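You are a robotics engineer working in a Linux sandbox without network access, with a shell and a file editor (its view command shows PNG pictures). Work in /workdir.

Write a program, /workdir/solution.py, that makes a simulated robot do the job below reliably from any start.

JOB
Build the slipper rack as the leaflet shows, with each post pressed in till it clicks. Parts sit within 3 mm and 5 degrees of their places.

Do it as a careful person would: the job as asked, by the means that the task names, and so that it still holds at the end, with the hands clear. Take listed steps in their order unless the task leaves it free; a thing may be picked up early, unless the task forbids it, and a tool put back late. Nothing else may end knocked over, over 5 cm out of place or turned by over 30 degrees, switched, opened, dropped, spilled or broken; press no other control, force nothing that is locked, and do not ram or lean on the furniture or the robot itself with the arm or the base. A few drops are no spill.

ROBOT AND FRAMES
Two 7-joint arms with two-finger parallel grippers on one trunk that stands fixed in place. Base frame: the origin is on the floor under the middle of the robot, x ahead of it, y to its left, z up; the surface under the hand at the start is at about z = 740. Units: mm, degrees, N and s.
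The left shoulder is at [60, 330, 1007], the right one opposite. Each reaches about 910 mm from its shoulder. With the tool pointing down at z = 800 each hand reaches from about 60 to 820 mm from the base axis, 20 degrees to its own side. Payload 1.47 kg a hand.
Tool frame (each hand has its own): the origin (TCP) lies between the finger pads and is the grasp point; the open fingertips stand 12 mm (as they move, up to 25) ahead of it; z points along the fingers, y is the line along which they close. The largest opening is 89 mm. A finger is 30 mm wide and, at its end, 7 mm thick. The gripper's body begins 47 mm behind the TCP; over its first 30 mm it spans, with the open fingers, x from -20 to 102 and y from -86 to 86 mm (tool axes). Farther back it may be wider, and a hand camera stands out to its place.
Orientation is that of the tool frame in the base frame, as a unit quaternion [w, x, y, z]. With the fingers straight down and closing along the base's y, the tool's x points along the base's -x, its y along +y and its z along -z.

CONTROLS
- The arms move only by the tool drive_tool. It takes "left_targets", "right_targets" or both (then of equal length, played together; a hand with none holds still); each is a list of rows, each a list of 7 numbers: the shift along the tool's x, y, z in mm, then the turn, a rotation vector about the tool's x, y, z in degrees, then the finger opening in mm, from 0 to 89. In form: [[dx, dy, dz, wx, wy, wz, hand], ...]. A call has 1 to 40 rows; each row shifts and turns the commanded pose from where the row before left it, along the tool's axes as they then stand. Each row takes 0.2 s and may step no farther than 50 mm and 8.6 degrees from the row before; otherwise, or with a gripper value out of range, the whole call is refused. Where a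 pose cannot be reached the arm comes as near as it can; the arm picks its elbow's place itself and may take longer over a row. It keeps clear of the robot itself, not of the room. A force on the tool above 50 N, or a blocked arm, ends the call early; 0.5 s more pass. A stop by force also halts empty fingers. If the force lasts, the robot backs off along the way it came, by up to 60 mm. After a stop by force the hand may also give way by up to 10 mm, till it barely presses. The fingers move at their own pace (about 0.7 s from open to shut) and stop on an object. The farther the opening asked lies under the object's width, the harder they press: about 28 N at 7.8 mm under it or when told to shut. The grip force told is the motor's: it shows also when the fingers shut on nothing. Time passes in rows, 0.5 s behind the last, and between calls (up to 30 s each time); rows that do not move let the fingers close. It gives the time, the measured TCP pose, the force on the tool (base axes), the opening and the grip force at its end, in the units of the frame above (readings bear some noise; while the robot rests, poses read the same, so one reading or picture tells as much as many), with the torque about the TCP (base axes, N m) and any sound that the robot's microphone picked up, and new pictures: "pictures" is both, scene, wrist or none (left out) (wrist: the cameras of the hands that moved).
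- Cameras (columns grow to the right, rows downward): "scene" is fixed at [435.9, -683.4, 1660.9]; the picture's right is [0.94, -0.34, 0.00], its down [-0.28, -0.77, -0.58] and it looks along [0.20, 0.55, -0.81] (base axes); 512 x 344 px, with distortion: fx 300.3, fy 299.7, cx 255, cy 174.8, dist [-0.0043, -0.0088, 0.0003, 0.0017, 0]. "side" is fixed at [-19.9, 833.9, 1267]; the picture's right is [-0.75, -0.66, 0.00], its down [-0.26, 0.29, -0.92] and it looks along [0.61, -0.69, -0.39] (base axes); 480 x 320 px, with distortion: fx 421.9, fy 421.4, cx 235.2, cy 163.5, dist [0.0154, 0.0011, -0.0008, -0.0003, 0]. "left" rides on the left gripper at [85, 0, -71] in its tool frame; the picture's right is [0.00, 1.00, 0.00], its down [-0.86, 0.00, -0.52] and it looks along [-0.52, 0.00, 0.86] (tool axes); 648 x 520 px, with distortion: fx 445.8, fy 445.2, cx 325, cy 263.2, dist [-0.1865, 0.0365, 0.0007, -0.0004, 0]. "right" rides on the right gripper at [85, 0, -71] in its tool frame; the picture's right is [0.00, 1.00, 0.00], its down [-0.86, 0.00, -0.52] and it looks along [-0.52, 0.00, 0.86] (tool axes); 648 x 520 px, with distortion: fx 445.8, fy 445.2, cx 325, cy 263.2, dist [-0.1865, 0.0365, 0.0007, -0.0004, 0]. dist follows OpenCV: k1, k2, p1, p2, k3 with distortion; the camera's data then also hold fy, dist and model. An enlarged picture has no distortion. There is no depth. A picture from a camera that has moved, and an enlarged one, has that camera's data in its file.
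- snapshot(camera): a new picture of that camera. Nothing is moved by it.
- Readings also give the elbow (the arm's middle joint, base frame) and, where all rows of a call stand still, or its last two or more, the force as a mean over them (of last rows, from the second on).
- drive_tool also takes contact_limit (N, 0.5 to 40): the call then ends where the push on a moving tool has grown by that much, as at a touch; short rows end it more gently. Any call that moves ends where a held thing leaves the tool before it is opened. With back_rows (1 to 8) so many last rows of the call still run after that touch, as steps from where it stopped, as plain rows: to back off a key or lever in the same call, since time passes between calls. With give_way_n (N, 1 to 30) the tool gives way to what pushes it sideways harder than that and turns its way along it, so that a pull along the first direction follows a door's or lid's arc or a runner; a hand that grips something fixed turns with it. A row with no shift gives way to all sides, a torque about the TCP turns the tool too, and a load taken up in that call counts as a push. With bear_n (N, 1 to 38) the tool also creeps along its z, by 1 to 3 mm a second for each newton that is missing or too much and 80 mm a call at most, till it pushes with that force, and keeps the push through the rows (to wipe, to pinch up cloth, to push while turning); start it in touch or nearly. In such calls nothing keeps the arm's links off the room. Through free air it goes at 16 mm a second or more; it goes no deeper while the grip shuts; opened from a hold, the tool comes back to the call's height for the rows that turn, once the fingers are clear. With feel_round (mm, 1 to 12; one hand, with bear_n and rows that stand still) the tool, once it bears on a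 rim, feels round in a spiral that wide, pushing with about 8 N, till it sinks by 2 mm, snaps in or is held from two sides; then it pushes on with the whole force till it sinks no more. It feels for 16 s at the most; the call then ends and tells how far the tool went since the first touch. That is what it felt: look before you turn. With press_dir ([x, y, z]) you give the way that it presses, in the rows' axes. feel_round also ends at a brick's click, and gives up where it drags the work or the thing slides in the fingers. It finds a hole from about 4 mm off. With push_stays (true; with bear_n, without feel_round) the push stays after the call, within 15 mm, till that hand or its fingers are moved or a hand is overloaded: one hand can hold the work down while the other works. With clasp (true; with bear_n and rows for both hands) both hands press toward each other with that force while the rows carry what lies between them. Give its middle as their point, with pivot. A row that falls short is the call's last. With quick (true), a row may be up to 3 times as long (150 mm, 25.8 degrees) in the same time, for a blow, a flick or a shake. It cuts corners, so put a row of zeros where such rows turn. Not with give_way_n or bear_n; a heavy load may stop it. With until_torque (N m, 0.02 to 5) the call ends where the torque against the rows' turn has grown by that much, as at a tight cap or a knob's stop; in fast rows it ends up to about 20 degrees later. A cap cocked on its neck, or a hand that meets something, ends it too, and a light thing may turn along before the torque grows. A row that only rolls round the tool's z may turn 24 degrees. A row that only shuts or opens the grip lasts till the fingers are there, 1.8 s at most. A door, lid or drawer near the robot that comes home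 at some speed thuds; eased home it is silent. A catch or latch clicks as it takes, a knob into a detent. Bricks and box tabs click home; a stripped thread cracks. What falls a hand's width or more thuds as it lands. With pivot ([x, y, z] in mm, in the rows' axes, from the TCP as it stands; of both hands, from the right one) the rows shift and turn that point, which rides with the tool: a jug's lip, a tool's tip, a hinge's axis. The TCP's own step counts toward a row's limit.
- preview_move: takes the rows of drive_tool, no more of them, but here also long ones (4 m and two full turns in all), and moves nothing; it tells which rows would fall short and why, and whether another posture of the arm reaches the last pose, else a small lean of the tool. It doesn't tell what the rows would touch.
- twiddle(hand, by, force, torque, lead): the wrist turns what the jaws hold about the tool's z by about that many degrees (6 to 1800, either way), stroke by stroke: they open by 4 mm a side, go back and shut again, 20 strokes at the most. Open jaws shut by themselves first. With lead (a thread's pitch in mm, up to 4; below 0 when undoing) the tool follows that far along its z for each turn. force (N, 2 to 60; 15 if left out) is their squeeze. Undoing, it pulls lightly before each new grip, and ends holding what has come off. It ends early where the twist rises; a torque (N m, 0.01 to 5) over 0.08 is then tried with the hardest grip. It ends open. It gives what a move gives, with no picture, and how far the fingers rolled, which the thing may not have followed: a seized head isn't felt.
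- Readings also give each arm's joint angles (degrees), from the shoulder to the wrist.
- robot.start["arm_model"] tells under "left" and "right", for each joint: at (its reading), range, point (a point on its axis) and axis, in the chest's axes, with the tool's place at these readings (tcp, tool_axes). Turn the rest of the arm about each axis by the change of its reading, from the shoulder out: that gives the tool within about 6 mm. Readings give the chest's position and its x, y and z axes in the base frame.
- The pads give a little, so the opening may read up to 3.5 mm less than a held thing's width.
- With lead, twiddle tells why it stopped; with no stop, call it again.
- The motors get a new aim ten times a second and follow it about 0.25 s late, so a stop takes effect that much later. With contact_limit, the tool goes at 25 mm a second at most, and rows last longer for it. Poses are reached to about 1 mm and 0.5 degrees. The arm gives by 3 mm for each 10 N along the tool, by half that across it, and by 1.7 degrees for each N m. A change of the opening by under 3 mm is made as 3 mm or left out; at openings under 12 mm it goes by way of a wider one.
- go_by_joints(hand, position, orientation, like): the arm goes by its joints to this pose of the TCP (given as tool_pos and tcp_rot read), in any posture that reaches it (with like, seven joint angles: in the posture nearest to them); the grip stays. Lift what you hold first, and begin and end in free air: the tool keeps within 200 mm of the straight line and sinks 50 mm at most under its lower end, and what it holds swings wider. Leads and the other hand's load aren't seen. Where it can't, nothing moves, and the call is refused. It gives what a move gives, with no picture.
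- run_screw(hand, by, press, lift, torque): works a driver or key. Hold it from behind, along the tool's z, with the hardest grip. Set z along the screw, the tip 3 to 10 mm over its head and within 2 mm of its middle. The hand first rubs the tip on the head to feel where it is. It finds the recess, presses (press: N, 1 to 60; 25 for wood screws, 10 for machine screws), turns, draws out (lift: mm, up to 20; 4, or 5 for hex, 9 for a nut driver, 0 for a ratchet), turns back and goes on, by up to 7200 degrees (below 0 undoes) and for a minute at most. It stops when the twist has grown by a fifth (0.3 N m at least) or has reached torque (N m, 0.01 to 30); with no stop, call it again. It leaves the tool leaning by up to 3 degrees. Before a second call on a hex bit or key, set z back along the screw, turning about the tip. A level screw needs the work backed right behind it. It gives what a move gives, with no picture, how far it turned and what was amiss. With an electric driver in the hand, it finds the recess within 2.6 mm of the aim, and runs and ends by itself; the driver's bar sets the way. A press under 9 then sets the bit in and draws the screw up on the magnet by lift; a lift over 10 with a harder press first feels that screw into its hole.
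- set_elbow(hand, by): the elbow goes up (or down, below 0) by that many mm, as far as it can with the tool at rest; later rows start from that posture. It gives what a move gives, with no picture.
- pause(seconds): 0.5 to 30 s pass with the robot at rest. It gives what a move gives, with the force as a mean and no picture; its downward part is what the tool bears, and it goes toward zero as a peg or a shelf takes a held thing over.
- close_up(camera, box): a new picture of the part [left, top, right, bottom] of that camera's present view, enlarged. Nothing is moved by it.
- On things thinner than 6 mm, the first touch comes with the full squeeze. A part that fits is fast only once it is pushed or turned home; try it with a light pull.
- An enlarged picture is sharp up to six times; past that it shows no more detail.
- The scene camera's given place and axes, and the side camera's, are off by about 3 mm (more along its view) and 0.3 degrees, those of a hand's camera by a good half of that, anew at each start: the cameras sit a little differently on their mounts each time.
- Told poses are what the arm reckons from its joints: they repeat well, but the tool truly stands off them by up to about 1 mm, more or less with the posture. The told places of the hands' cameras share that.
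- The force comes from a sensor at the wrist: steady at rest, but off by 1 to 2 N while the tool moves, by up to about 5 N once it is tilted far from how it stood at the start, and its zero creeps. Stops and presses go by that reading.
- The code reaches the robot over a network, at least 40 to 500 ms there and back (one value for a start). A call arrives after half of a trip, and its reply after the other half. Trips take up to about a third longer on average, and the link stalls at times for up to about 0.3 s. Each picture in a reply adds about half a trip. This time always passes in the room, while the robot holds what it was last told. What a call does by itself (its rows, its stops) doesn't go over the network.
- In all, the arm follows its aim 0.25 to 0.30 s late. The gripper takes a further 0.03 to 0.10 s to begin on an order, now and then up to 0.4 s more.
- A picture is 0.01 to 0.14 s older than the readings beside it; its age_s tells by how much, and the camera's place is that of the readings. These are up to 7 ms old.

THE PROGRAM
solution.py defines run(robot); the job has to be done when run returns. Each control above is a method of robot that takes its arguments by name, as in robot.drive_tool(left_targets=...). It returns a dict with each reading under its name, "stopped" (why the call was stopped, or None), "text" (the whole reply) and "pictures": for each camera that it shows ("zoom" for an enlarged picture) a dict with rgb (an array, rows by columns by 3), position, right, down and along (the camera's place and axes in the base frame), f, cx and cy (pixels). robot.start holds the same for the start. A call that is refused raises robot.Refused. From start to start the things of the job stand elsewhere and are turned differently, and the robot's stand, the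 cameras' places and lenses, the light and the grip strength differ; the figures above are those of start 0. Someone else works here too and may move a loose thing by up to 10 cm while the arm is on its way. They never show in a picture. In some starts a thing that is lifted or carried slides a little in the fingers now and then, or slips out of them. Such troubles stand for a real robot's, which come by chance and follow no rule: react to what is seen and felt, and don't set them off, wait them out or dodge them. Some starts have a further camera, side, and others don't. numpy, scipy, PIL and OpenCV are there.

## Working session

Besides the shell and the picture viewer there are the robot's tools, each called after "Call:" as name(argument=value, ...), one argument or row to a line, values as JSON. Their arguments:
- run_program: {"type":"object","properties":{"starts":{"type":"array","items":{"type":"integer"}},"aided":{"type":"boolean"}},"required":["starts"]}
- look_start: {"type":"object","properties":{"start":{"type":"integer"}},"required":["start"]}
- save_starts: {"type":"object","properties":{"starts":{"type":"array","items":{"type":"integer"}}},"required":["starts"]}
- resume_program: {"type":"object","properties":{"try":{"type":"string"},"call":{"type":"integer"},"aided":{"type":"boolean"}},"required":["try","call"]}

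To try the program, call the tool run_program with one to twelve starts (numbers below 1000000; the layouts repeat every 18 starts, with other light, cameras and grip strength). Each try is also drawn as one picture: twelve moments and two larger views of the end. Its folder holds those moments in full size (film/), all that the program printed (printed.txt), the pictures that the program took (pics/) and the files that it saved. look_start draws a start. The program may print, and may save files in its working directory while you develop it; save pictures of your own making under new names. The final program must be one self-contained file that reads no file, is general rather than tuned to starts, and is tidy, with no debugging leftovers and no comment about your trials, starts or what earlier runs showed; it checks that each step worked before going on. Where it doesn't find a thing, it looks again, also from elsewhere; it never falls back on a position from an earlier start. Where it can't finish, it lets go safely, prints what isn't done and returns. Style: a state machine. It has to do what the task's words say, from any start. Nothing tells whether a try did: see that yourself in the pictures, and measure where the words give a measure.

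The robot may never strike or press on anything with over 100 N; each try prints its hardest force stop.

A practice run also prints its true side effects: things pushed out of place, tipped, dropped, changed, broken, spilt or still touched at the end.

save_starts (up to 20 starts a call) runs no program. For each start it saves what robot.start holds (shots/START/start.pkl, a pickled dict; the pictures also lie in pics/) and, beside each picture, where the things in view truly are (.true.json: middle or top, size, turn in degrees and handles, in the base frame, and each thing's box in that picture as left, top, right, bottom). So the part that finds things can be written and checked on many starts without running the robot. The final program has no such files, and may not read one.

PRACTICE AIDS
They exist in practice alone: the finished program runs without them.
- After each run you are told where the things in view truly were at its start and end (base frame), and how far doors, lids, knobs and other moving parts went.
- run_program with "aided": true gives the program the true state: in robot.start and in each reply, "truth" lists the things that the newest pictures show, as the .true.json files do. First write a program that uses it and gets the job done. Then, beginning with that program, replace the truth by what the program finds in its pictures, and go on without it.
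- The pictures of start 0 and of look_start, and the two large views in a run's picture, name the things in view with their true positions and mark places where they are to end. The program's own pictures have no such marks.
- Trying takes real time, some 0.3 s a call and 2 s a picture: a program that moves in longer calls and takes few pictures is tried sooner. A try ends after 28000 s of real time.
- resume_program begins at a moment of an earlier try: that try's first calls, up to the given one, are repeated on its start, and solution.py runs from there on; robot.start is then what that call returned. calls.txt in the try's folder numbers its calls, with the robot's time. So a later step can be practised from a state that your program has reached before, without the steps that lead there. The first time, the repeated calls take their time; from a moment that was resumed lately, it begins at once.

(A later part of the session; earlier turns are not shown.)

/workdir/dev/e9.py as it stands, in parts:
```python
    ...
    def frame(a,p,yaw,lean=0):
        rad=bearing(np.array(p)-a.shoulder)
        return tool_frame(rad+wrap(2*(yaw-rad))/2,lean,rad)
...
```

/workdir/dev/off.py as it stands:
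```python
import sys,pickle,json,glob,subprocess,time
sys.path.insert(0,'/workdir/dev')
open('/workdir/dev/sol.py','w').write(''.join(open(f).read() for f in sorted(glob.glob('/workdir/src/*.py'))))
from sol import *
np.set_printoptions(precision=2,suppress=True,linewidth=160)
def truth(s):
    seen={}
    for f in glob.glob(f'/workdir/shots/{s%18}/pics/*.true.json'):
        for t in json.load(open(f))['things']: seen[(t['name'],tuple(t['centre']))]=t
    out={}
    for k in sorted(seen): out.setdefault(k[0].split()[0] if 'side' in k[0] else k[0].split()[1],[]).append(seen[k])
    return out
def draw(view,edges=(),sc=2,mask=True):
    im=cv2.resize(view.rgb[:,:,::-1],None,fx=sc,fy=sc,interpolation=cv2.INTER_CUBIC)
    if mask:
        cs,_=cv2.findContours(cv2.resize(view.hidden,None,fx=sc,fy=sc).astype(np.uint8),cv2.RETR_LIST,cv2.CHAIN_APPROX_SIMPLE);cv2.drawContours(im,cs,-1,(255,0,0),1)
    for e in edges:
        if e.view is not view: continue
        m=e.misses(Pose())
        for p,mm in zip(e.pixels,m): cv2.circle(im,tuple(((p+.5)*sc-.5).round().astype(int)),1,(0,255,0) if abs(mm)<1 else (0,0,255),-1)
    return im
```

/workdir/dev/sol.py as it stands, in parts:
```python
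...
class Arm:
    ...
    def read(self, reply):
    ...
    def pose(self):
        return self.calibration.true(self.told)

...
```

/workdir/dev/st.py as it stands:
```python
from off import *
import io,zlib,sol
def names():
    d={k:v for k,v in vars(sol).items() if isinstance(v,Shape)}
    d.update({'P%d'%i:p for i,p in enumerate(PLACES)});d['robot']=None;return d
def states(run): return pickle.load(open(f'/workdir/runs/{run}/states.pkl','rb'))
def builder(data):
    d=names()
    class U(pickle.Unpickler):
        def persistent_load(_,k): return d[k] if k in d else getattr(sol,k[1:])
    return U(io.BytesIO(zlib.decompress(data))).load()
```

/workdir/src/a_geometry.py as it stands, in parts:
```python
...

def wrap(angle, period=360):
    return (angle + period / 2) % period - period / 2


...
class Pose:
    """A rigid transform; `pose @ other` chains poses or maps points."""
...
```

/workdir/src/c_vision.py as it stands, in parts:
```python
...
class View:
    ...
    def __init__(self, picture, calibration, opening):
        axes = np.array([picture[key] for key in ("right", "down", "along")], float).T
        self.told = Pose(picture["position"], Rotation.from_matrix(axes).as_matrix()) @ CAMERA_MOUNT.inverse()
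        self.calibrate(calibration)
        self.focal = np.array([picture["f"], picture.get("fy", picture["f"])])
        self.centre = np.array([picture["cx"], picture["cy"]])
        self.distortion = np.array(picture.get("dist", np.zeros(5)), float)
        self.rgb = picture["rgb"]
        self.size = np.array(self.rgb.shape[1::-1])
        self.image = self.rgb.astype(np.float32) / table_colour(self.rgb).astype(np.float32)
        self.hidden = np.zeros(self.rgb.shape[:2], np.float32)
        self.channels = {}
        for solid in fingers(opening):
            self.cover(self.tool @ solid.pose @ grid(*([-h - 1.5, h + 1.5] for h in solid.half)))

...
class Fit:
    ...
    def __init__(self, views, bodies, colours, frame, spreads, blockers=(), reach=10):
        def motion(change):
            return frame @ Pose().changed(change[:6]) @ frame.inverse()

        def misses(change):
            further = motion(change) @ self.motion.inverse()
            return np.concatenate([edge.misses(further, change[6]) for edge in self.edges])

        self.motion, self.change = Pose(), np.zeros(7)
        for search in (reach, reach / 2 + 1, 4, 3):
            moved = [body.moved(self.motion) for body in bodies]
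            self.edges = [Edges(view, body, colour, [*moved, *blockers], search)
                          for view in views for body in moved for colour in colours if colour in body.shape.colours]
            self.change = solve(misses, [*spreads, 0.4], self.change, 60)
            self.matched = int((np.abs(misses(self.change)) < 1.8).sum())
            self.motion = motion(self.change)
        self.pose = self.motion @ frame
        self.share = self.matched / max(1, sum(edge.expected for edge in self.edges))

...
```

Call:
run_program(
  starts=[28,29,30,31,32,33,34,35,36,42,44,45],
)

```text
start 28: the program ran to its end; ended at 1421 s after 606 calls; force stops 0; side effects: none; picture: runs/019_start28/film.png
truly, at the start (base frame, mm): rack base middle [665.0, 82.0, 753.0], turned 111.0 degrees; teal side piece middle [441.0, 381.0, 761.0], turned 1.0 degrees; teal side piece middle [547.0, 534.0, 761.0], turned 168.0 degrees; shelf rod middle [625.0, -146.0, 762.0], turned 90.0 degrees; shelf rod middle [625.0, -184.0, 762.0], turned 90.0 degrees; shelf rod middle [625.0, -226.0, 762.0], turned 90.0 degrees; pink side piece middle [867.0, 545.0, 754.0], turned -93.0 degrees; pink side piece middle [634.0, 499.0, 754.0], turned -163.0 degrees; shelf rod middle [625.0, -266.0, 762.0], turned 90.0 degrees; shelf rod middle [625.0, -304.0, 762.0], turned 90.0 degrees; shelf rod middle [625.0, -344.0, 762.0], turned 90.0 degrees; rack post middle [720.0, 470.0, 799.0], turned -90.0 degrees; rack post middle [720.0, 420.0, 799.0], turned -90.0 degrees; rack post middle [720.0, 370.0, 799.0], turned -90.0 degrees; rack post middle [720.0, 320.0, 799.0], turned -90.0 degrees; rack post middle [770.0, 470.0, 799.0], turned -90.0 degrees
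truly, at the end (base frame, mm): rack base middle [524.0, 109.0, 753.0], turned 90.0 degrees; teal side piece middle [525.0, -41.0, 862.0], turned 90.0 degrees; teal side piece middle [525.0, 259.0, 862.0], turned -90.0 degrees; shelf rod middle [567.0, 109.0, 865.0], turned -180.0 degrees; shelf rod middle [524.0, 108.0, 865.0], turned 180.0 degrees; shelf rod middle [482.0, 108.0, 865.0], turned 180.0 degrees; pink side piece middle [867.0, 545.0, 754.0], turned -93.0 degrees; pink side piece middle [639.0, 501.0, 754.0], turned -163.0 degrees; shelf rod middle [625.0, -266.0, 762.0], turned 90.0 degrees; shelf rod middle [625.0, -304.0, 762.0], turned 90.0 degrees; shelf rod middle [625.0, -344.0, 762.0], turned 90.0 degrees; rack post middle [599.0, -41.0, 805.0], turned -170.0 degrees; rack post middle [600.0, 259.0, 805.0], turned -150.0 degrees; rack post middle [600.0, -41.0, 922.0], turned -130.0 degrees; rack post middle [449.0, -41.0, 805.0], turned -90.0 degrees; rack post middle [450.0, 260.0, 922.0], turned -110.0 degrees
Trouble: the rack is not where it was.
Trouble: the base is not to be seen.
Trouble: the rack is not where it was.
Trouble: the base is not to be seen.
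Trouble: the base is not to be seen.
Trouble: the rack is not where it was.
Trouble: the rack is not where it was.
Trouble: the base is not to be seen.
Trouble: the rack is not where it was.
Trouble: the base is not to be seen.
Trouble: the base is not to be seen.
Not done: 3 x rod not in place, 2 x pink not in place.

start 29: the program ran to its end; ended at 1582 s after 593 calls; force stops 0; side effects: none; picture: runs/019_start29/film.png
truly, at the start (base frame, mm): rack base middle [553.0, 60.0, 753.0], turned -88.0 degrees; teal side piece middle [429.0, 342.0, 761.0], turned -7.0 degrees; teal side piece middle [485.0, 345.0, 761.0], turned 0.0 degrees; shelf rod middle [575.0, -196.0, 762.0], turned 90.0 degrees; shelf rod middle [575.0, -234.0, 762.0], turned 90.0 degrees; shelf rod middle [575.0, -276.0, 762.0], turned 90.0 degrees; pink side piece middle [538.0, 349.0, 754.0], turned -2.0 degrees; pink side piece middle [603.0, 343.0, 754.0], turned -1.0 degrees; shelf rod middle [575.0, -316.0, 762.0], turned 90.0 degrees; shelf rod middle [575.0, -354.0, 762.0], turned 90.0 degrees; shelf rod middle [575.0, -394.0, 762.0], turned 90.0 degrees; rack post middle [670.0, 420.0, 799.0], turned -90.0 degrees; rack post middle [670.0, 370.0, 799.0], turned -90.0 degrees; rack post middle [670.0, 320.0, 799.0], turned -90.0 degrees; rack post middle [670.0, 270.0, 799.0], turned -90.0 degrees; rack post middle [720.0, 420.0, 799.0], turned -90.0 degrees
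truly, at the end (base frame, mm): rack base middle [476.0, 36.0, 753.0], turned -90.0 degrees; teal side piece middle [476.0, 186.0, 862.0], turned -90.0 degrees; teal side piece middle [476.0, -114.0, 862.0], turned 90.0 degrees; shelf rod middle [517.0, 37.0, 865.0], turned -180.0 degrees; shelf rod middle [475.0, 36.0, 865.0], turned -180.0 degrees; shelf rod middle [433.0, 35.0, 865.0], turned -180.0 degrees; pink side piece middle [510.0, 429.0, 754.0], turned -3.0 degrees; pink side piece middle [607.0, 343.0, 754.0], turned -1.0 degrees; shelf rod middle [575.0, -316.0, 762.0], turned 90.0 degrees; shelf rod middle [575.0, -354.0, 762.0], turned 90.0 degrees; shelf rod middle [575.0, -394.0, 762.0], turned 90.0 degrees; rack post middle [401.0, 186.0, 805.0], turned -129.0 degrees; rack post middle [401.0, -114.0, 805.0], turned 170.0 degrees; rack post middle [551.0, -114.0, 805.0], turned -90.0 degrees; rack post middle [551.0, 186.0, 805.0], turned -99.0 degrees; rack post middle [401.0, 186.0, 922.0], turned -109.0 degrees
Trouble: the pink is not where it was.
Trouble: the rack is not where it was.
Trouble: the rack is not where it was.
Trouble: the rack is not where it was.
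Trouble: the base is not to be seen.
Trouble: the base is not to be seen.
Trouble: the base is not to be seen.
Trouble: the base is not to be seen.
Trouble: the base is not to be seen.
Trouble: the base is not to be seen.
Trouble: the base is not to be seen.
Not done: 3 x rod not in place, 2 x pink not in place.

start 30: the program ran to its end; ended at 1591 s after 590 calls; force stops 0; side effects: none; picture: runs/019_start30/film.png
truly, at the start (base frame, mm): rack base middle [637.0, 158.0, 753.0], turned 81.0 degrees; teal side piece middle [432.0, 196.0, 761.0], turned -42.0 degrees; teal side piece middle [607.0, 542.0, 761.0], turned -7.0 degrees; shelf rod middle [575.0, -96.0, 762.0], turned 90.0 degrees; shelf rod middle [575.0, -134.0, 762.0], turned 90.0 degrees; shelf rod middle [575.0, -176.0, 762.0], turned 90.0 degrees; pink side piece middle [476.0, 535.0, 754.0], turned -93.0 degrees; pink side piece middle [846.0, 421.0, 754.0], turned 26.0 degrees; shelf rod middle [575.0, -216.0, 762.0], turned 90.0 degrees; shelf rod middle [575.0, -254.0, 762.0], turned 90.0 degrees; shelf rod middle [575.0, -294.0, 762.0], turned 90.0 degrees; rack post middle [670.0, 520.0, 799.0], turned -90.0 degrees; rack post middle [670.0, 470.0, 799.0], turned -90.0 degrees; rack post middle [670.0, 420.0, 799.0], turned -90.0 degrees; rack post middle [670.0, 370.0, 799.0], turned -90.0 degrees; rack post middle [720.0, 520.0, 799.0], turned -90.0 degrees
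truly, at the end (base frame, mm): rack base middle [475.0, 164.0, 753.0], turned 90.0 degrees; teal side piece middle [474.0, 314.0, 862.0], turned -90.0 degrees; teal side piece middle [476.0, 14.0, 862.0], turned 90.0 degrees; shelf rod middle [518.0, 165.0, 865.0], turned -180.0 degrees; shelf rod middle [476.0, 163.0, 865.0], turned -180.0 degrees; shelf rod middle [433.0, 163.0, 865.0], turned -180.0 degrees; pink side piece middle [475.0, 534.0, 754.0], turned -93.0 degrees; pink side piece middle [846.0, 421.0, 754.0], turned 26.0 degrees; shelf rod middle [575.0, -216.0, 762.0], turned 90.0 degrees; shelf rod middle [575.0, -254.0, 762.0], turned 90.0 degrees; shelf rod middle [575.0, -294.0, 762.0], turned 90.0 degrees; rack post middle [551.0, 14.0, 805.0], turned -170.0 degrees; rack post middle [401.0, 13.0, 805.0], turned -170.0 degrees; rack post middle [549.0, 315.0, 922.0], turned -109.0 degrees; rack post middle [551.0, 14.0, 922.0], turned -170.0 degrees; rack post middle [549.0, 314.0, 805.0], turned -130.0 degrees
Trouble: the rack is not where it was.
Trouble: the rack is not where it was.
Trouble: the base is not to be seen.
Trouble: the base is not to be seen.
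Trouble: the rack is not where it was.
Trouble: the base is not to be seen.
Trouble: the base is not to be seen.
Trouble: the base is not to be seen.
Trouble: the base is not to be seen.
Trouble: the base is not to be seen.
Trouble: the base is not to be seen.
Not done: 3 x rod not in place, 2 x pink not in place.

start 31: the program ran to its end; ended at 1401 s after 627 calls; force stops 0; side effects: none; picture: runs/019_start31/film.png
truly, at the start (base frame, mm): rack base middle [582.0, 11.0, 753.0], turned -85.0 degrees; teal side piece middle [436.0, 159.0, 761.0], turned 8.0 degrees; teal side piece middle [746.0, 523.0, 761.0], turned 105.0 degrees; shelf rod middle [575.0, -196.0, 762.0], turned 90.0 degrees; shelf rod middle [575.0, -234.0, 762.0], turned 90.0 degrees; shelf rod middle [575.0, -276.0, 762.0], turned 90.0 degrees; pink side piece middle [463.0, 394.0, 754.0], turned 152.0 degrees; pink side piece middle [566.0, 308.0, 754.0], turned -12.0 degrees; shelf rod middle [575.0, -316.0, 762.0], turned 90.0 degrees; shelf rod middle [575.0, -354.0, 762.0], turned 90.0 degrees; shelf rod middle [575.0, -394.0, 762.0], turned 90.0 degrees; rack post middle [670.0, 420.0, 799.0], turned -90.0 degrees; rack post middle [670.0, 370.0, 799.0], turned -90.0 degrees; rack post middle [670.0, 320.0, 799.0], turned -90.0 degrees; rack post middle [670.0, 270.0, 799.0], turned -90.0 degrees; rack post middle [720.0, 420.0, 799.0], turned -90.0 degrees
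truly, at the end (base frame, mm): rack base middle [474.0, 91.0, 753.0], turned -90.0 degrees; teal side piece middle [474.0, -59.0, 862.0], turned 90.0 degrees; teal side piece middle [474.0, 241.0, 862.0], turned -90.0 degrees; shelf rod middle [516.0, 90.0, 865.0], turned 180.0 degrees; shelf rod middle [474.0, 90.0, 865.0], turned 180.0 degrees; shelf rod middle [432.0, 90.0, 865.0], turned 180.0 degrees; pink side piece middle [474.0, -59.0, 972.0], turned 90.0 degrees; pink side piece middle [524.0, 559.0, 754.0], turned 27.0 degrees; shelf rod middle [575.0, -316.0, 762.0], turned 90.0 degrees; shelf rod middle [575.0, -354.0, 762.0], turned 90.0 degrees; shelf rod middle [575.0, -394.0, 762.0], turned 90.0 degrees; rack post middle [399.0, -59.0, 805.0], turned 170.0 degrees; rack post middle [399.0, 241.0, 922.0], turned -110.0 degrees; rack post middle [549.0, -59.0, 922.0], turned -170.0 degrees; rack post middle [399.0, 241.0, 805.0], turned -49.0 degrees; rack post middle [549.0, -59.0, 805.0], turned -170.0 degrees
Trouble: the rack is not where it was.
Trouble: the rack is not where it was.
Trouble: the base is not to be seen.
Trouble: the base is not to be seen.
Trouble: the base is not to be seen.
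Trouble: the base is not to be seen.
Trouble: the base is not to be seen.
Trouble: the base is not to be seen.
Trouble: the base is not to be seen.
Trouble: the base is not to be seen.
Trouble: the base is not to be seen.
Not done: 3 x rod not in place, 1 x pink not in place.

start 32: the program ran to its end; ended at 1294 s after 575 calls; force stops 0; side effects: none; picture: runs/019_start32/film.png
truly, at the start (base frame, mm): rack base middle [621.0, 110.0, 753.0], turned -151.0 degrees; teal side piece middle [470.0, 433.0, 761.0], turned -178.0 degrees; teal side piece middle [536.0, 483.0, 761.0], turned 2.0 degrees; shelf rod middle [625.0, -96.0, 762.0], turned 90.0 degrees; shelf rod middle [625.0, -134.0, 762.0], turned 90.0 degrees; shelf rod middle [625.0, -176.0, 762.0], turned 90.0 degrees; pink side piece middle [590.0, 445.0, 754.0], turned 0.0 degrees; pink side piece middle [641.0, 538.0, 754.0], turned 180.0 degrees; shelf rod middle [625.0, -216.0, 762.0], turned 90.0 degrees; shelf rod middle [625.0, -254.0, 762.0], turned 90.0 degrees; shelf rod middle [625.0, -294.0, 762.0], turned 90.0 degrees; rack post middle [720.0, 520.0, 799.0], turned -90.0 degrees; rack post middle [720.0, 470.0, 799.0], turned -90.0 degrees; rack post middle [720.0, 420.0, 799.0], turned -90.0 degrees; rack post middle [720.0, 370.0, 799.0], turned -90.0 degrees; rack post middle [770.0, 520.0, 799.0], turned -90.0 degrees
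truly, at the end (base frame, mm): rack base middle [525.0, 128.0, 753.0], turned 90.0 degrees; teal side piece middle [524.0, -22.0, 862.0], turned 90.0 degrees; teal side piece middle [525.0, 278.0, 862.0], turned -90.0 degrees; shelf rod middle [566.0, 128.0, 865.0], turned 180.0 degrees; shelf rod middle [524.0, 129.0, 865.0], turned 180.0 degrees; shelf rod middle [482.0, 127.0, 865.0], turned 180.0 degrees; pink side piece middle [524.0, -22.0, 972.0], turned 90.0 degrees; pink side piece middle [642.0, 606.0, 754.0], turned -180.0 degrees; shelf rod middle [625.0, -216.0, 762.0], turned 90.0 degrees; shelf rod middle [625.0, -254.0, 762.0], turned 90.0 degrees; shelf rod middle [625.0, -294.0, 762.0], turned 90.0 degrees; rack post middle [450.0, -22.0, 805.0], turned -150.0 degrees; rack post middle [600.0, -22.0, 805.0], turned -170.0 degrees; rack post middle [600.0, 278.0, 805.0], turned -150.0 degrees; rack post middle [450.0, 278.0, 805.0], turned -90.0 degrees; rack post middle [450.0, 278.0, 922.0], turned -110.0 degrees
Trouble: the rack is not where it was.
Trouble: the rack is not where it was.
Trouble: the fingers missed the pink.
Trouble: the base is not to be seen.
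Trouble: the base is not to be seen.
Trouble: the base is not to be seen.
Trouble: the base is not to be seen.
Trouble: the base is not to be seen.
Trouble: the base is not to be seen.
Trouble: the base is not to be seen.
Not done: 3 x rod not in place, 1 x pink not in place.

start 33: the program ran to its end; ended at 1426 s after 561 calls; force stops 0; side effects: none; picture: runs/019_start33/film.png
truly, at the start (base frame, mm): rack base middle [644.0, 40.0, 753.0], turned 38.0 degrees; teal side piece middle [469.0, 378.0, 761.0], turned 170.0 degrees; teal side piece middle [540.0, 328.0, 761.0], turned -1.0 degrees; shelf rod middle [625.0, -196.0, 762.0], turned 90.0 degrees; shelf rod middle [625.0, -234.0, 762.0], turned 90.0 degrees; shelf rod middle [625.0, -276.0, 762.0], turned 90.0 degrees; pink side piece middle [617.0, 355.0, 754.0], turned -14.0 degrees; pink side piece middle [837.0, 528.0, 754.0], turned 99.0 degrees; shelf rod middle [625.0, -316.0, 762.0], turned 90.0 degrees; shelf rod middle [625.0, -354.0, 762.0], turned 90.0 degrees; shelf rod middle [625.0, -394.0, 762.0], turned 90.0 degrees; rack post middle [720.0, 420.0, 799.0], turned -90.0 degrees; rack post middle [720.0, 370.0, 799.0], turned -90.0 degrees; rack post middle [720.0, 320.0, 799.0], turned -90.0 degrees; rack post middle [720.0, 270.0, 799.0], turned -90.0 degrees; rack post middle [770.0, 420.0, 799.0], turned -90.0 degrees
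truly, at the end (base frame, mm): rack base middle [523.0, 55.0, 753.0], turned -89.0 degrees; teal side piece middle [522.0, 205.0, 862.0], turned -90.0 degrees; teal side piece middle [525.0, -95.0, 862.0], turned 91.0 degrees; shelf rod middle [565.0, 56.0, 865.0], turned -179.0 degrees; shelf rod middle [523.0, 55.0, 865.0], turned -179.0 degrees; shelf rod middle [481.0, 54.0, 865.0], turned -179.0 degrees; pink side piece middle [525.0, -95.0, 972.0], turned 90.0 degrees; pink side piece middle [773.0, 543.0, 754.0], turned 145.0 degrees; shelf rod middle [625.0, -316.0, 762.0], turned 90.0 degrees; shelf rod middle [625.0, -354.0, 762.0], turned 90.0 degrees; shelf rod middle [625.0, -394.0, 762.0], turned 90.0 degrees; rack post middle [447.0, 205.0, 805.0], turned -109.0 degrees; rack post middle [449.0, -95.0, 805.0], turned 171.0 degrees; rack post middle [599.0, -94.0, 805.0], turned -169.0 degrees; rack post middle [597.0, 206.0, 805.0], turned -93.0 degrees; rack post middle [447.0, 205.0, 922.0], turned -119.0 degrees
Trouble: the pink slipped out of the fingers.
Trouble: the base is not to be seen.
Trouble: the rack is not where it was.
Trouble: the rack is not where it was.
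Trouble: the base is not to be seen.
Trouble: the base is not to be seen.
Trouble: the base is not to be seen.
Trouble: the base is not to be seen.
Trouble: the base is not to be seen.
Trouble: the base is not to be seen.
Not done: 3 x rod not in place, 1 x pink not in place.

start 34: the program ran to its end; ended at 1374 s after 563 calls; force stops 0; side effects: none; picture: runs/019_start34/film.png
truly, at the start (base frame, mm): rack base middle [644.0, 21.0, 753.0], turned 168.0 degrees; teal side piece middle [462.0, 285.0, 761.0], turned 179.0 degrees; teal side piece middle [514.0, 338.0, 761.0], turned 2.0 degrees; shelf rod middle [625.0, -246.0, 762.0], turned 90.0 degrees; shelf rod middle [625.0, -284.0, 762.0], turned 90.0 degrees; shelf rod middle [625.0, -326.0, 762.0], turned 90.0 degrees; pink side piece middle [603.0, 286.0, 754.0], turned 1.0 degrees; pink side piece middle [660.0, 293.0, 754.0], turned -177.0 degrees; shelf rod middle [625.0, -366.0, 762.0], turned 90.0 degrees; shelf rod middle [625.0, -404.0, 762.0], turned 90.0 degrees; shelf rod middle [625.0, -444.0, 762.0], turned 90.0 degrees; rack post middle [720.0, 370.0, 799.0], turned -90.0 degrees; rack post middle [720.0, 320.0, 799.0], turned -90.0 degrees; rack post middle [720.0, 270.0, 799.0], turned -90.0 degrees; rack post middle [720.0, 220.0, 799.0], turned -90.0 degrees; rack post middle [770.0, 370.0, 799.0], turned -90.0 degrees
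truly, at the end (base frame, mm): rack base middle [524.0, 12.0, 753.0], turned 90.0 degrees; teal side piece middle [525.0, -138.0, 862.0], turned 90.0 degrees; teal side piece middle [523.0, 162.0, 862.0], turned -90.0 degrees; shelf rod middle [566.0, 12.0, 865.0], turned -180.0 degrees; shelf rod middle [524.0, 12.0, 865.0], turned -180.0 degrees; shelf rod middle [482.0, 12.0, 865.0], turned -180.0 degrees; pink side piece middle [525.0, -139.0, 972.0], turned 90.0 degrees; pink side piece middle [666.0, 292.0, 754.0], turned -2.0 degrees; shelf rod middle [625.0, -366.0, 762.0], turned 90.0 degrees; shelf rod middle [625.0, -404.0, 762.0], turned 90.0 degrees; shelf rod middle [625.0, -444.0, 762.0], turned 90.0 degrees; rack post middle [598.0, 162.0, 805.0], turned -109.0 degrees; rack post middle [450.0, -139.0, 805.0], turned -89.0 degrees; rack post middle [448.0, 161.0, 805.0], turned -110.0 degrees; rack post middle [600.0, -138.0, 805.0], turned -170.0 degrees; rack post middle [448.0, 161.0, 922.0], turned -111.0 degrees
Trouble: the rack is not where it was.
Trouble: the rack is not where it was.
Trouble: the pink slipped out of the fingers.
Trouble: the pink is not where it was.
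Trouble: the pink is not where it was.
Trouble: the base is not to be seen.
Trouble: the base is not to be seen.
Trouble: the pink is not where it was.
Trouble: the base is not to be seen.
Trouble: the base is not to be seen.
Trouble: the pink is not where it was.
Not done: 3 x rod not in place, 1 x pink not in place.

start 35: the program ran to its end; ended at 1270 s after 571 calls; force stops 0; side effects: none; picture: runs/019_start35/film.png
truly, at the start (base frame, mm): rack base middle [573.0, 40.0, 753.0], turned 25.0 degrees; teal side piece middle [405.0, 302.0, 761.0], turned 12.0 degrees; teal side piece middle [482.0, 384.0, 761.0], turned 5.0 degrees; shelf rod middle [575.0, -196.0, 762.0], turned 90.0 degrees; shelf rod middle [575.0, -234.0, 762.0], turned 90.0 degrees; shelf rod middle [575.0, -276.0, 762.0], turned 90.0 degrees; pink side piece middle [543.0, 356.0, 754.0], turned 5.0 degrees; pink side piece middle [615.0, 302.0, 754.0], turned -3.0 degrees; shelf rod middle [575.0, -316.0, 762.0], turned 90.0 degrees; shelf rod middle [575.0, -354.0, 762.0], turned 90.0 degrees; shelf rod middle [575.0, -394.0, 762.0], turned 90.0 degrees; rack post middle [670.0, 420.0, 799.0], turned -90.0 degrees; rack post middle [670.0, 370.0, 799.0], turned -90.0 degrees; rack post middle [670.0, 320.0, 799.0], turned -90.0 degrees; rack post middle [670.0, 270.0, 799.0], turned -90.0 degrees; rack post middle [720.0, 420.0, 799.0], turned -90.0 degrees
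truly, at the end (base frame, mm): rack base middle [524.0, 45.0, 753.0], turned -108.0 degrees; teal side piece middle [477.0, -98.0, 862.0], turned 72.0 degrees; teal side piece middle [571.0, 187.0, 862.0], turned -108.0 degrees; shelf rod middle [564.0, 32.0, 865.0], turned 162.0 degrees; shelf rod middle [524.0, 45.0, 865.0], turned 162.0 degrees; shelf rod middle [484.0, 57.0, 865.0], turned 162.0 degrees; pink side piece middle [543.0, 356.0, 754.0], turned 5.0 degrees; pink side piece middle [615.0, 303.0, 754.0], turned -2.0 degrees; shelf rod middle [575.0, -316.0, 762.0], turned 90.0 degrees; shelf rod middle [575.0, -354.0, 762.0], turned 90.0 degrees; shelf rod middle [575.0, -394.0, 762.0], turned 90.0 degrees; rack post middle [643.0, 164.0, 805.0], turned -108.0 degrees; rack post middle [406.0, -74.0, 805.0], turned 172.0 degrees; rack post middle [549.0, -121.0, 922.0], turned -128.0 degrees; rack post middle [549.0, -121.0, 805.0], turned -88.0 degrees; rack post middle [500.0, 210.0, 922.0], turned -107.0 degrees
Trouble: the rack is not where it was.
Trouble: the rack is not where it was.
Trouble: the base is not to be seen.
Trouble: the base is not to be seen.
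Trouble: the base is not to be seen.
Trouble: the base is not to be seen.
Trouble: the base is not to be seen.
Trouble: the base is not to be seen.
Trouble: the base is not to be seen.
Trouble: the base is not to be seen.
Trouble: the base is not to be seen.
Not done: 3 x rod not in place, 2 x pink not in place.

start 36: the program ran to its end; ended at 1598 s after 681 calls; force stops 0; side effects: none; picture: runs/019_start36/film.png
truly, at the start (base frame, mm): rack base middle [619.0, -156.0, 753.0], turned 173.0 degrees; teal side piece middle [472.0, 203.0, 761.0], turned 179.0 degrees; teal side piece middle [574.0, 218.0, 761.0], turned 0.0 degrees; shelf rod middle [625.0, -296.0, 762.0], turned 90.0 degrees; shelf rod middle [625.0, -334.0, 762.0], turned 90.0 degrees; shelf rod middle [625.0, -376.0, 762.0], turned 90.0 degrees; pink side piece middle [599.0, 417.0, 754.0], turned -111.0 degrees; pink side piece middle [639.0, 144.0, 754.0], turned -167.0 degrees; shelf rod middle [625.0, -416.0, 762.0], turned 90.0 degrees; shelf rod middle [625.0, -454.0, 762.0], turned 90.0 degrees; shelf rod middle [625.0, -494.0, 762.0], turned 90.0 degrees; rack post middle [720.0, 320.0, 799.0], turned -90.0 degrees; rack post middle [720.0, 270.0, 799.0], turned -90.0 degrees; rack post middle [720.0, 220.0, 799.0], turned -90.0 degrees; rack post middle [720.0, 170.0, 799.0], turned -90.0 degrees; rack post middle [770.0, 320.0, 799.0], turned -90.0 degrees
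truly, at the end (base frame, mm): rack base middle [523.0, 76.0, 753.0], turned 90.0 degrees; teal side piece middle [524.0, -74.0, 862.0], turned 90.0 degrees; teal side piece middle [522.0, 226.0, 862.0], turned -90.0 degrees; shelf rod middle [565.0, 76.0, 865.0], turned -180.0 degrees; shelf rod middle [523.0, 77.0, 865.0], turned -180.0 degrees; shelf rod middle [481.0, 74.0, 865.0], turned -180.0 degrees; pink side piece middle [524.0, -74.0, 972.0], turned 90.0 degrees; pink side piece middle [524.0, 76.0, 881.0], turned -89.0 degrees; shelf rod middle [625.0, -416.0, 762.0], turned 90.0 degrees; shelf rod middle [625.0, -454.0, 762.0], turned 90.0 degrees; shelf rod middle [625.0, -494.0, 762.0], turned 90.0 degrees; rack post middle [449.0, -74.0, 805.0], turned -90.0 degrees; rack post middle [449.0, -75.0, 922.0], turned -130.0 degrees; rack post middle [597.0, 227.0, 805.0], turned -50.0 degrees; rack post middle [599.0, -73.0, 805.0], turned -90.0 degrees; rack post middle [447.0, 225.0, 805.0], turned -70.0 degrees
Trouble: the fingers missed the base.
Trouble: the rack is not where it was.
Trouble: the rack is not where it was.
Trouble: the rack is not where it was.
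Trouble: the pink slipped out of the fingers.
Trouble: the rack is not where it was.
Trouble: the base is not to be seen.
Trouble: the base is not to be seen.
Trouble: the rack is not where it was.
Trouble: the base is not to be seen.
Trouble: the base is not to be seen.
Trouble: the rack is not where it was.
Not done: 3 x rod not in place, 1 x pink not in place.

start 42: the program ran to its end; ended at 1332 s after 596 calls; force stops 0; side effects: none; picture: runs/019_start42/film.png
truly, at the start (base frame, mm): rack base middle [580.0, -3.0, 753.0], turned -90.0 degrees; teal side piece middle [405.0, 317.0, 761.0], turned 179.0 degrees; teal side piece middle [458.0, 382.0, 761.0], turned 6.0 degrees; shelf rod middle [575.0, -246.0, 762.0], turned 90.0 degrees; shelf rod middle [575.0, -284.0, 762.0], turned 90.0 degrees; shelf rod middle [575.0, -326.0, 762.0], turned 90.0 degrees; pink side piece middle [576.0, 357.0, 754.0], turned 154.0 degrees; pink side piece middle [432.0, 70.0, 754.0], turned -172.0 degrees; shelf rod middle [575.0, -366.0, 762.0], turned 90.0 degrees; shelf rod middle [575.0, -404.0, 762.0], turned 90.0 degrees; shelf rod middle [575.0, -444.0, 762.0], turned 90.0 degrees; rack post middle [670.0, 370.0, 799.0], turned -90.0 degrees; rack post middle [670.0, 320.0, 799.0], turned -90.0 degrees; rack post middle [670.0, 270.0, 799.0], turned -90.0 degrees; rack post middle [670.0, 220.0, 799.0], turned -90.0 degrees; rack post middle [720.0, 370.0, 799.0], turned -90.0 degrees
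truly, at the end (base frame, mm): rack base middle [475.0, 28.0, 753.0], turned -90.0 degrees; teal side piece middle [475.0, -122.0, 862.0], turned 90.0 degrees; teal side piece middle [475.0, 178.0, 862.0], turned -90.0 degrees; shelf rod middle [517.0, 28.0, 865.0], turned -180.0 degrees; shelf rod middle [475.0, 28.0, 865.0], turned -180.0 degrees; shelf rod middle [433.0, 28.0, 865.0], turned -180.0 degrees; pink side piece middle [475.0, -123.0, 972.0], turned 90.0 degrees; pink side piece middle [639.0, 507.0, 754.0], turned 15.0 degrees; shelf rod middle [575.0, -366.0, 762.0], turned 90.0 degrees; shelf rod middle [575.0, -404.0, 762.0], turned 90.0 degrees; shelf rod middle [575.0, -444.0, 762.0], turned 90.0 degrees; rack post middle [400.0, 178.0, 805.0], turned -70.0 degrees; rack post middle [400.0, -123.0, 922.0], turned -150.0 degrees; rack post middle [400.0, -122.0, 805.0], turned -90.0 degrees; rack post middle [550.0, -122.0, 805.0], turned -90.0 degrees; rack post middle [400.0, 178.0, 922.0], turned -109.0 degrees
Trouble: the rack is not where it was.
Trouble: the base is not to be seen.
Trouble: the fingers missed the pink.
Trouble: the base is not to be seen.
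Trouble: the base is not to be seen.
Trouble: the base is not to be seen.
Trouble: the base is not to be seen.
Trouble: the base is not to be seen.
Trouble: the base is not to be seen.
Trouble: the base is not to be seen.
Trouble: the base is not to be seen.
Not done: 3 x rod not in place, 1 x pink not in place.

start 44: the program ran to its end; ended at 655 s after 245 calls; force stops 0; side effects: none; picture: runs/019_start44/film.png
truly, at the start (base frame, mm): rack base middle [629.0, 39.0, 753.0], turned -113.0 degrees; teal side piece middle [413.0, 223.0, 761.0], turned 11.0 degrees; teal side piece middle [479.0, 346.0, 761.0], turned -2.0 degrees; shelf rod middle [575.0, -196.0, 762.0], turned 90.0 degrees; shelf rod middle [575.0, -234.0, 762.0], turned 90.0 degrees; shelf rod middle [575.0, -276.0, 762.0], turned 90.0 degrees; pink side piece middle [568.0, 359.0, 754.0], turned -4.0 degrees; pink side piece middle [850.0, 367.0, 754.0], turned 166.0 degrees; shelf rod middle [575.0, -316.0, 762.0], turned 90.0 degrees; shelf rod middle [575.0, -354.0, 762.0], turned 90.0 degrees; shelf rod middle [575.0, -394.0, 762.0], turned 90.0 degrees; rack post middle [670.0, 420.0, 799.0], turned -90.0 degrees; rack post middle [670.0, 370.0, 799.0], turned -90.0 degrees; rack post middle [670.0, 320.0, 799.0], turned -90.0 degrees; rack post middle [670.0, 270.0, 799.0], turned -90.0 degrees; rack post middle [720.0, 420.0, 799.0], turned -90.0 degrees
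truly, at the end (base frame, mm): rack base middle [631.0, 116.0, 753.0], turned -30.0 degrees; teal side piece middle [469.0, 255.0, 761.0], turned 112.0 degrees; teal side piece middle [486.0, 362.0, 761.0], turned 5.0 degrees; shelf rod middle [575.0, -196.0, 762.0], turned 90.0 degrees; shelf rod middle [575.0, -234.0, 762.0], turned 90.0 degrees; shelf rod middle [575.0, -276.0, 762.0], turned 90.0 degrees; pink side piece middle [569.0, 359.0, 754.0], turned -3.0 degrees; pink side piece middle [850.0, 367.0, 754.0], turned 166.0 degrees; shelf rod middle [575.0, -316.0, 762.0], turned 90.0 degrees; shelf rod middle [575.0, -354.0, 762.0], turned 90.0 degrees; shelf rod middle [575.0, -394.0, 762.0], turned 90.0 degrees; rack post middle [690.0, 422.0, 806.0], turned -80.0 degrees; rack post middle [464.0, 126.0, 805.0], turned 110.0 degrees; rack post middle [539.0, 256.0, 806.0], turned -146.0 degrees; rack post middle [669.0, 270.0, 799.0], turned -90.0 degrees; rack post middle [724.0, 420.0, 800.0], turned -90.0 degrees
Trouble: the post is not in its place.
Trouble: a post is not to be seen.
Trouble: a post is not to be seen.
Trouble: the rack is not where it was.
Trouble: the rack is not where it was.
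Trouble: something is under the post.
Trouble: something is under the post.
Trouble: something is under the post.
Trouble: something is under the post.
Trouble: something is under the post.
Trouble: something is under the post.
Not done: 7 x post not in place, 6 x rod not in place, 2 x teal not in place, 2 x pink not in place.

start 45: the program ran to its end; ended at 1509 s after 675 calls; force stops 0; side effects: none; picture: runs/019_start45/film.png
truly, at the start (base frame, mm): rack base middle [657.0, -76.0, 753.0], turned -72.0 degrees; teal side piece middle [520.0, 193.0, 761.0], turned -122.0 degrees; teal side piece middle [661.0, 412.0, 761.0], turned 87.0 degrees; shelf rod middle [625.0, -296.0, 762.0], turned 90.0 degrees; shelf rod middle [625.0, -334.0, 762.0], turned 90.0 degrees; shelf rod middle [625.0, -376.0, 762.0], turned 90.0 degrees; pink side piece middle [463.0, 20.0, 754.0], turned 163.0 degrees; pink side piece middle [644.0, 243.0, 754.0], turned 4.0 degrees; shelf rod middle [625.0, -416.0, 762.0], turned 90.0 degrees; shelf rod middle [625.0, -454.0, 762.0], turned 90.0 degrees; shelf rod middle [625.0, -494.0, 762.0], turned 90.0 degrees; rack post middle [720.0, 320.0, 799.0], turned -90.0 degrees; rack post middle [720.0, 270.0, 799.0], turned -90.0 degrees; rack post middle [720.0, 220.0, 799.0], turned -90.0 degrees; rack post middle [720.0, 170.0, 799.0], turned -90.0 degrees; rack post middle [770.0, 320.0, 799.0], turned -90.0 degrees
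truly, at the end (base frame, mm): rack base middle [523.0, 20.0, 753.0], turned -90.0 degrees; teal side piece middle [522.0, 170.0, 862.0], turned -90.0 degrees; teal side piece middle [524.0, -131.0, 862.0], turned 90.0 degrees; shelf rod middle [565.0, 21.0, 865.0], turned -180.0 degrees; shelf rod middle [523.0, 20.0, 865.0], turned -180.0 degrees; shelf rod middle [481.0, 19.0, 865.0], turned -180.0 degrees; pink side piece middle [707.0, 505.0, 754.0], turned -118.0 degrees; pink side piece middle [524.0, -131.0, 972.0], turned 90.0 degrees; shelf rod middle [625.0, -416.0, 762.0], turned 90.0 degrees; shelf rod middle [625.0, -454.0, 762.0], turned 90.0 degrees; shelf rod middle [625.0, -494.0, 762.0], turned 90.0 degrees; rack post middle [599.0, -130.0, 805.0], turned -109.0 degrees; rack post middle [447.0, 169.0, 805.0], turned -70.0 degrees; rack post middle [599.0, -130.0, 922.0], turned -130.0 degrees; rack post middle [597.0, 170.0, 805.0], turned -70.0 degrees; rack post middle [449.0, -131.0, 805.0], turned -109.0 degrees
Trouble: the rack is not where it was.
Trouble: the rack is not where it was.
Trouble: the rack is not where it was.
Trouble: the base is not to be seen.
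Trouble: the base is not to be seen.
Trouble: the base is not to be seen.
Trouble: the base is not to be seen.
Trouble: the rack is not where it was.
Trouble: the rack is not where it was.
Trouble: the rack is not where it was.
Trouble: the base is not to be seen.
Not done: 3 x rod not in place, 1 x pink not in place.
```

```bash
cd /workdir
grep -A6 "> find_rack" runs/019_start30/log.txt | grep "fit" | cut -c1-150; grep -c . runs/019_start30/log.txt
```

```text
   fit v[25] base black+teal+pink+cap [ 0.9 -0.6  0.   0.   0.   0.1 -0.2] share 0.97 n 250 [475.8 163.4 740. ] h90.0 l0.0
   fit v[28] base black+teal+pink+cap [ 0.2 -0.8  0.   0.   0.  -0.4 -0.2] share 0.98 n 223 [475.8 163.1 740. ] h90.0 l0.0
   fit v[31] base black+teal+pink+cap [ 0.   0.6  0.   0.   0.   0.1 -0.2] share 0.88 n 312 [475.7 162.4 740. ] h90.0 l0.0
   fit v[34] base black+teal+pink+cap [-1.2 -1.4  0.   0.   0.   0.2 -0.1] share 0.88 n 343 [475.5 162.6 740. ] h90.0 l0.0
   fit v[37] base black+teal+pink+cap [-0.6 -0.8  0.   0.   0.   0.  -0.1] share 0.85 n 381 [475.6 162.8 740. ] h90.0 l0.0
   fit v[40] base black+teal+pink+cap [-0.4  0.2  0.   0.   0.   0.  -0.2] share 0.87 n 546 [475.4 162.4 740. ] h89.9 l0.0
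   fit v[43] base black+teal+pink+cap [ 0.4 -0.5  0.   0.   0.  -0.2 -0.4] share 0.87 n 141 [476.  163.8 740. ] h89.9 l0.0
   fit v[46] base black+teal+pink+cap [-0.3 -0.   0.   0.   0.  -0.  -0.3] share 0.88 n 117 [476.4 164.2 740. ] h89.9 l0.0
   fit v[49] base black+teal+pink+cap [-0.6  0.6  0.   0.   0.   0.1 -0.3] share 0.88 n 116 [476.3 163.6 740. ] h90.0 l0.0
   fit v[52] base black+teal+pink+cap [-0.9  1.3  0.   0.   0.   0.3 -0.1] share 0.77 n 387 [475.6 163.  740. ] h90.2 l0.0
   fit v[55] base black+teal+pink+cap [ 0.9  0.3  0.   0.   0.   0.1 -0.1] share 0.73 n 292 [475.3 163.5 740. ] h90.3 l0.0
   fit v[58] base black+teal+pink+cap [ 1.   1.   0.   0.   0.   0.  -0.1] share 0.67 n 456 [475.1 162.6 740. ] h90.1 l0.0
   fit v[61] base black+teal+pink+cap [-1.  -0.2  0.   0.   0.  -0.1 -0.1] share 0.62 n 449 [475.  162.6 740. ] h90.2 l0.0
   fit v[64] base black+teal+pink+cap [ 0.8 -3.4  0.   0.   0.   0.2 -0.1] share 0.56 n 395 [476.2 164.  740. ] h90.1 l0.0
   fit v[75] base black+teal+pink+cap [ 1.  -2.   0.   0.   0.  -0.6 -0. ] share 0.00 n 0 [478.6 158.8 740. ] h89.9 l0.0
   fit v[93] base black+teal+pink+cap [0. 0. 0. 0. 0. 0. 0.] share 0.00 n 0 [476.  154.6 740. ] h90.4 l0.0
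868
```

```bash
cd /workdir && python dev/rv.py 3 0.8 019_start30:43,55,64,65,75,93
```

```text
(no output)
```

View /workdir/v/a.png

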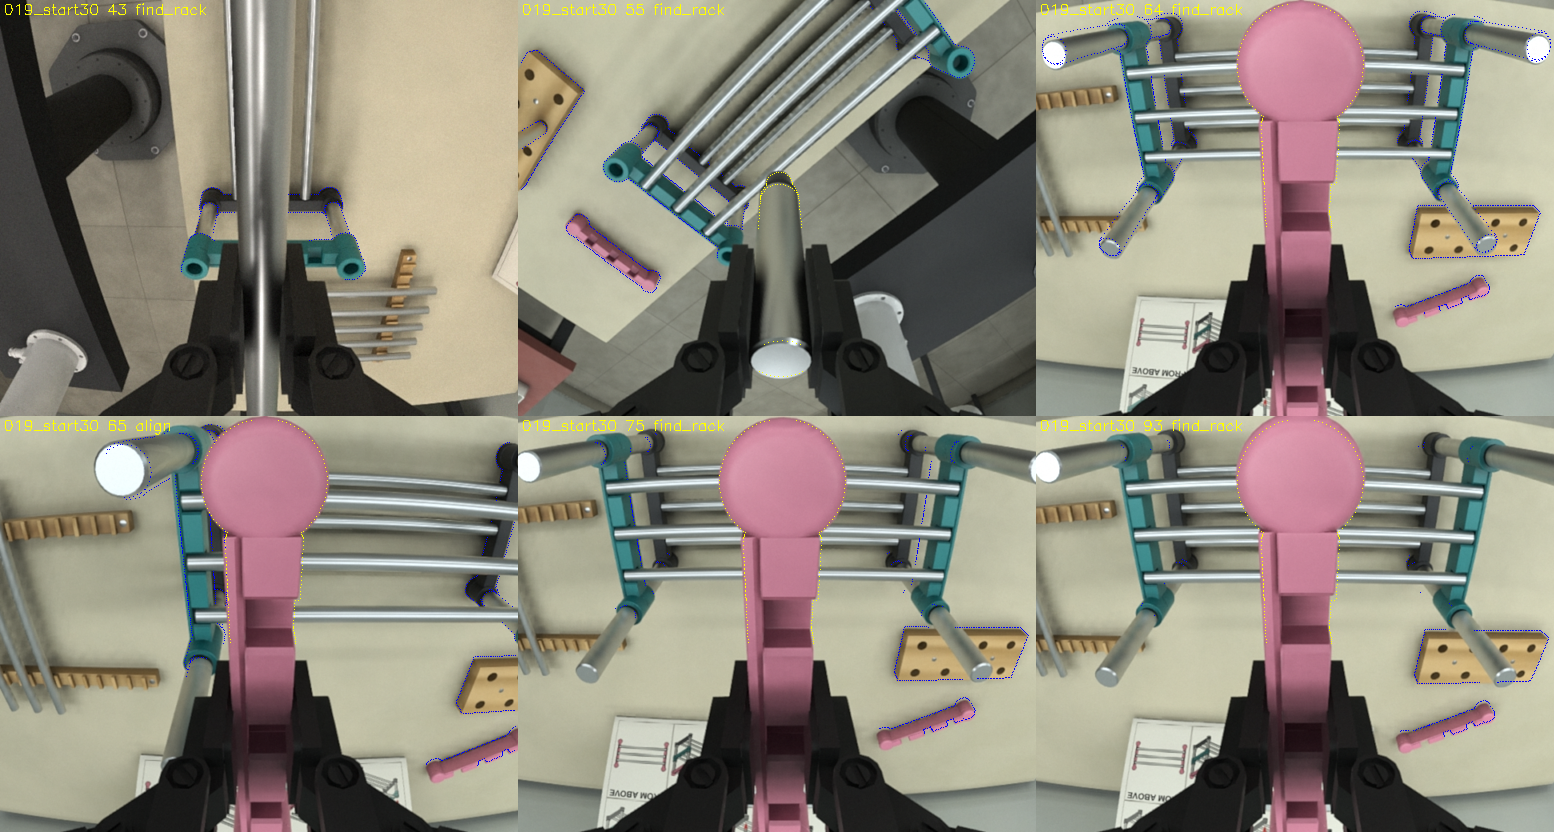

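```bash
cd /workdir && cat > dev/t14.py <<'E'
from st import *
S=states('019_start30')
print(['%.0e'%abs(np.linalg.det(builder(s[2]).base.pose.R)-1) for s in S if s[1]=='find_rack'])
E
python dev/t14.py; python - <<'E'
def sub(f,a,b):
    s=open(f).read();assert s.count(a)==1,(f,a,s.count(a));open(f,'w').write(s.replace(a,b))
sub('/workdir/src/c_vision.py','''        self.motion, self.change = Pose(), np.zeros(7)
''','''        frame = Pose(frame.p, upright_axes(frame.R))
        self.motion, self.change = Pose(), np.zeros(7)
'''.replace('upright_axes','squared'))
sub('/workdir/src/c_vision.py','Rotation.from_matrix(axes).as_matrix()','squared(axes)')
sub('/workdir/src/a_geometry.py','def wrap(','''def squared(matrix):
    """The nearest true rotation."""
    return Rotation.from_matrix(matrix).as_matrix()


def wrap(''')
E
for s in 33 34 36; do echo == $s; grep -B9 -A3 "recover.*slipped" runs/019_start$s/log.txt | cut -c1-190; done
```

```text
['1e-16', '3e-15', '3e-14', '3e-13', '2e-12', '2e-11', '2e-10', '2e-09', '2e-08', '1e-07', '1e-06', '1e-05', '1e-04', '9e-04', '5e-02', '9e-02']
== 33
    #383 l n2 [791.4 520.5 836.8] h8.1 l30.0 F [0.1 0.4 0.2] w 31.8 J -8 48 -10 80 23 23 -23 ['stops so far: 1']
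   fit v[64] pink pink [-0.1 -0.7  0.   0.   0.  -0.   0.1] share 0.91 n 355 [837.  527.1 740. ] h8.3 l0.0
> grasp t 935.0 call 383
    #384 l n4 [803.9 521.5 815.1] h8.5 l29.9 F [-0.2  0.5 -0.1] w 31.8 J -8 53 -9 76 23 23 -22 ['stops so far: 1']
    #385 l n13 [827.3 527.7 773.6] h8.1 l30.2 F [0.1 0.7 0. ] w 31.8 J -9 63 -8 64 23 24 -21 ['stops so far: 1']
    #386 l n1 [827.2 527.4 773.1] h8.1 l30.2 F [0.2 0.8 0.1] w 16.8 J -9 63 -8 64 23 24 -21 ['stops so far: 1']
    #387 l n6 [827.7 526.6 813. ] h8.1 l30.2 F [-0.1  0.7 -0.4] w 16.8 J -9 59 -10 66 22 27 -20 ['stops so far: 1']
> set_down t 943.7 call 387
    #388 l n22 [756.  548.  926.8] h67.1 l19.4 F [0.  0.8 0.5] w 0.0 J 4 54 -34 55 12 65 48 ['stops so far: 1', 'stopped in row 14 (left hand): the held thing left the tool; the commanded po
> recover t 947.4 call 388 the pink slipped out of the fingers
> withdraw t 947.4 call 388
    #389 l n5 [751.1 546.3 987.4] h67.1 l19.4 F [ 0.  -0.1  0.5] w 0.0 J 2 52 -34 47 11 74 48 ['stops so far: 1']
> survey t 949.2 call 389
== 34
   fit v[73] base black+teal+pink+cap [-3.9 -0.3  0.   0.   0.  -0.4 -0.2] share 0.44 n 348 [524.9   7.7 740. ] h89.9 l0.0
> recover t 1002.8 call 428 the rack is not where it was
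> withdraw t 1002.8 call 428
> put_back t 1002.8 call 428
> set_down t 1002.8 call 428
    #429 l n22 [605.8 276.5 918.8] h-87.2 l0.2 F [ 0.2  0.2 -0.3] w 16.8 J 20 18 -16 103 5 60 -85 ['stops so far: 1']
    #430 l n2 [607.1 276.3 916.3] h-87.2 l0.2 F [ 0.2  0.1 -0.3] w 16.8 J 19 18 -15 103 5 60 -85 ['stops so far: 1']
    #431 l n2 [607.  276.3 916.2] h-87.2 l0.2 F [ 0.1  0.1 -0.2] w 16.8 J 19 18 -15 103 5 60 -85 ['stops so far: 1']
    #432 l n14 [659.7 293.  858. ] h-86.8 l0.1 F [0.2 0.1 0.4] w 0.0 J 16 32 -15 92 9 57 -89 ['heard: thud', 'stops so far: 1', 'stopped in row 12 (left hand): the held thing left the tool; 
> recover t 1015.3 call 432 the pink slipped out of the fingers
> withdraw t 1015.3 call 432
    #433 l n5 [659.5 293.1 918.7] h-86.8 l0.2 F [0.1 0.2 0.3] w 0.0 J 16 28 -15 88 8 64 -88 ['stops so far: 1']
> survey t 1017.1 call 433
== 36
    #523 l n2 [ 524.5   75.4 1109.5] h0.3 l0.2 F [-1.5  0.9 -0.7] w 16.8 J 46 12 -20 79 4 89 26 
   fit v[93] base black+teal+pink+cap [ 1.   5.8  0.   0.   0.  -1.7 -0. ] share 0.00 n 0 [518.7  76.5 740. ] h88.4 l0.0
> recover t 1201.8 call 523 the rack is not where it was
> withdraw t 1201.8 call 523
> put_back t 1201.8 call 523
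> set_down t 1201.8 call 523
    #524 l n21 [566.1 444.2 917.1] h-27.2 l0.2 F [-1.3  1.4 -0.6] w 16.8 J 20 15 -35 110 10 58 -47 
    #525 l n2 [566.3 444.2 917.5] h-27.2 l0.2 F [-1.2  1.4 -0.7] w 16.8 J 20 15 -35 110 10 58 -47 
    #526 l n7 [580.1 499.5 823. ] h-27.2 l0.2 F [-1.3  0.9 -0.3] w 0.0 J 12 29 -33 109 20 48 -59 ['heard: thud', 'stopped in row 7 (left hand): the held thing left the tool; the commanded po
> recover t 1211.0 call 526 the pink slipped out of the fingers
> withdraw t 1211.0 call 526
    #527 l n5 [579.6 499.7 883.4] h-27.2 l0.2 F [-1.2  0.9 -0.3] w 0.0 J 13 23 -35 106 16 56 -56 
> survey t 1212.7 call 527
```

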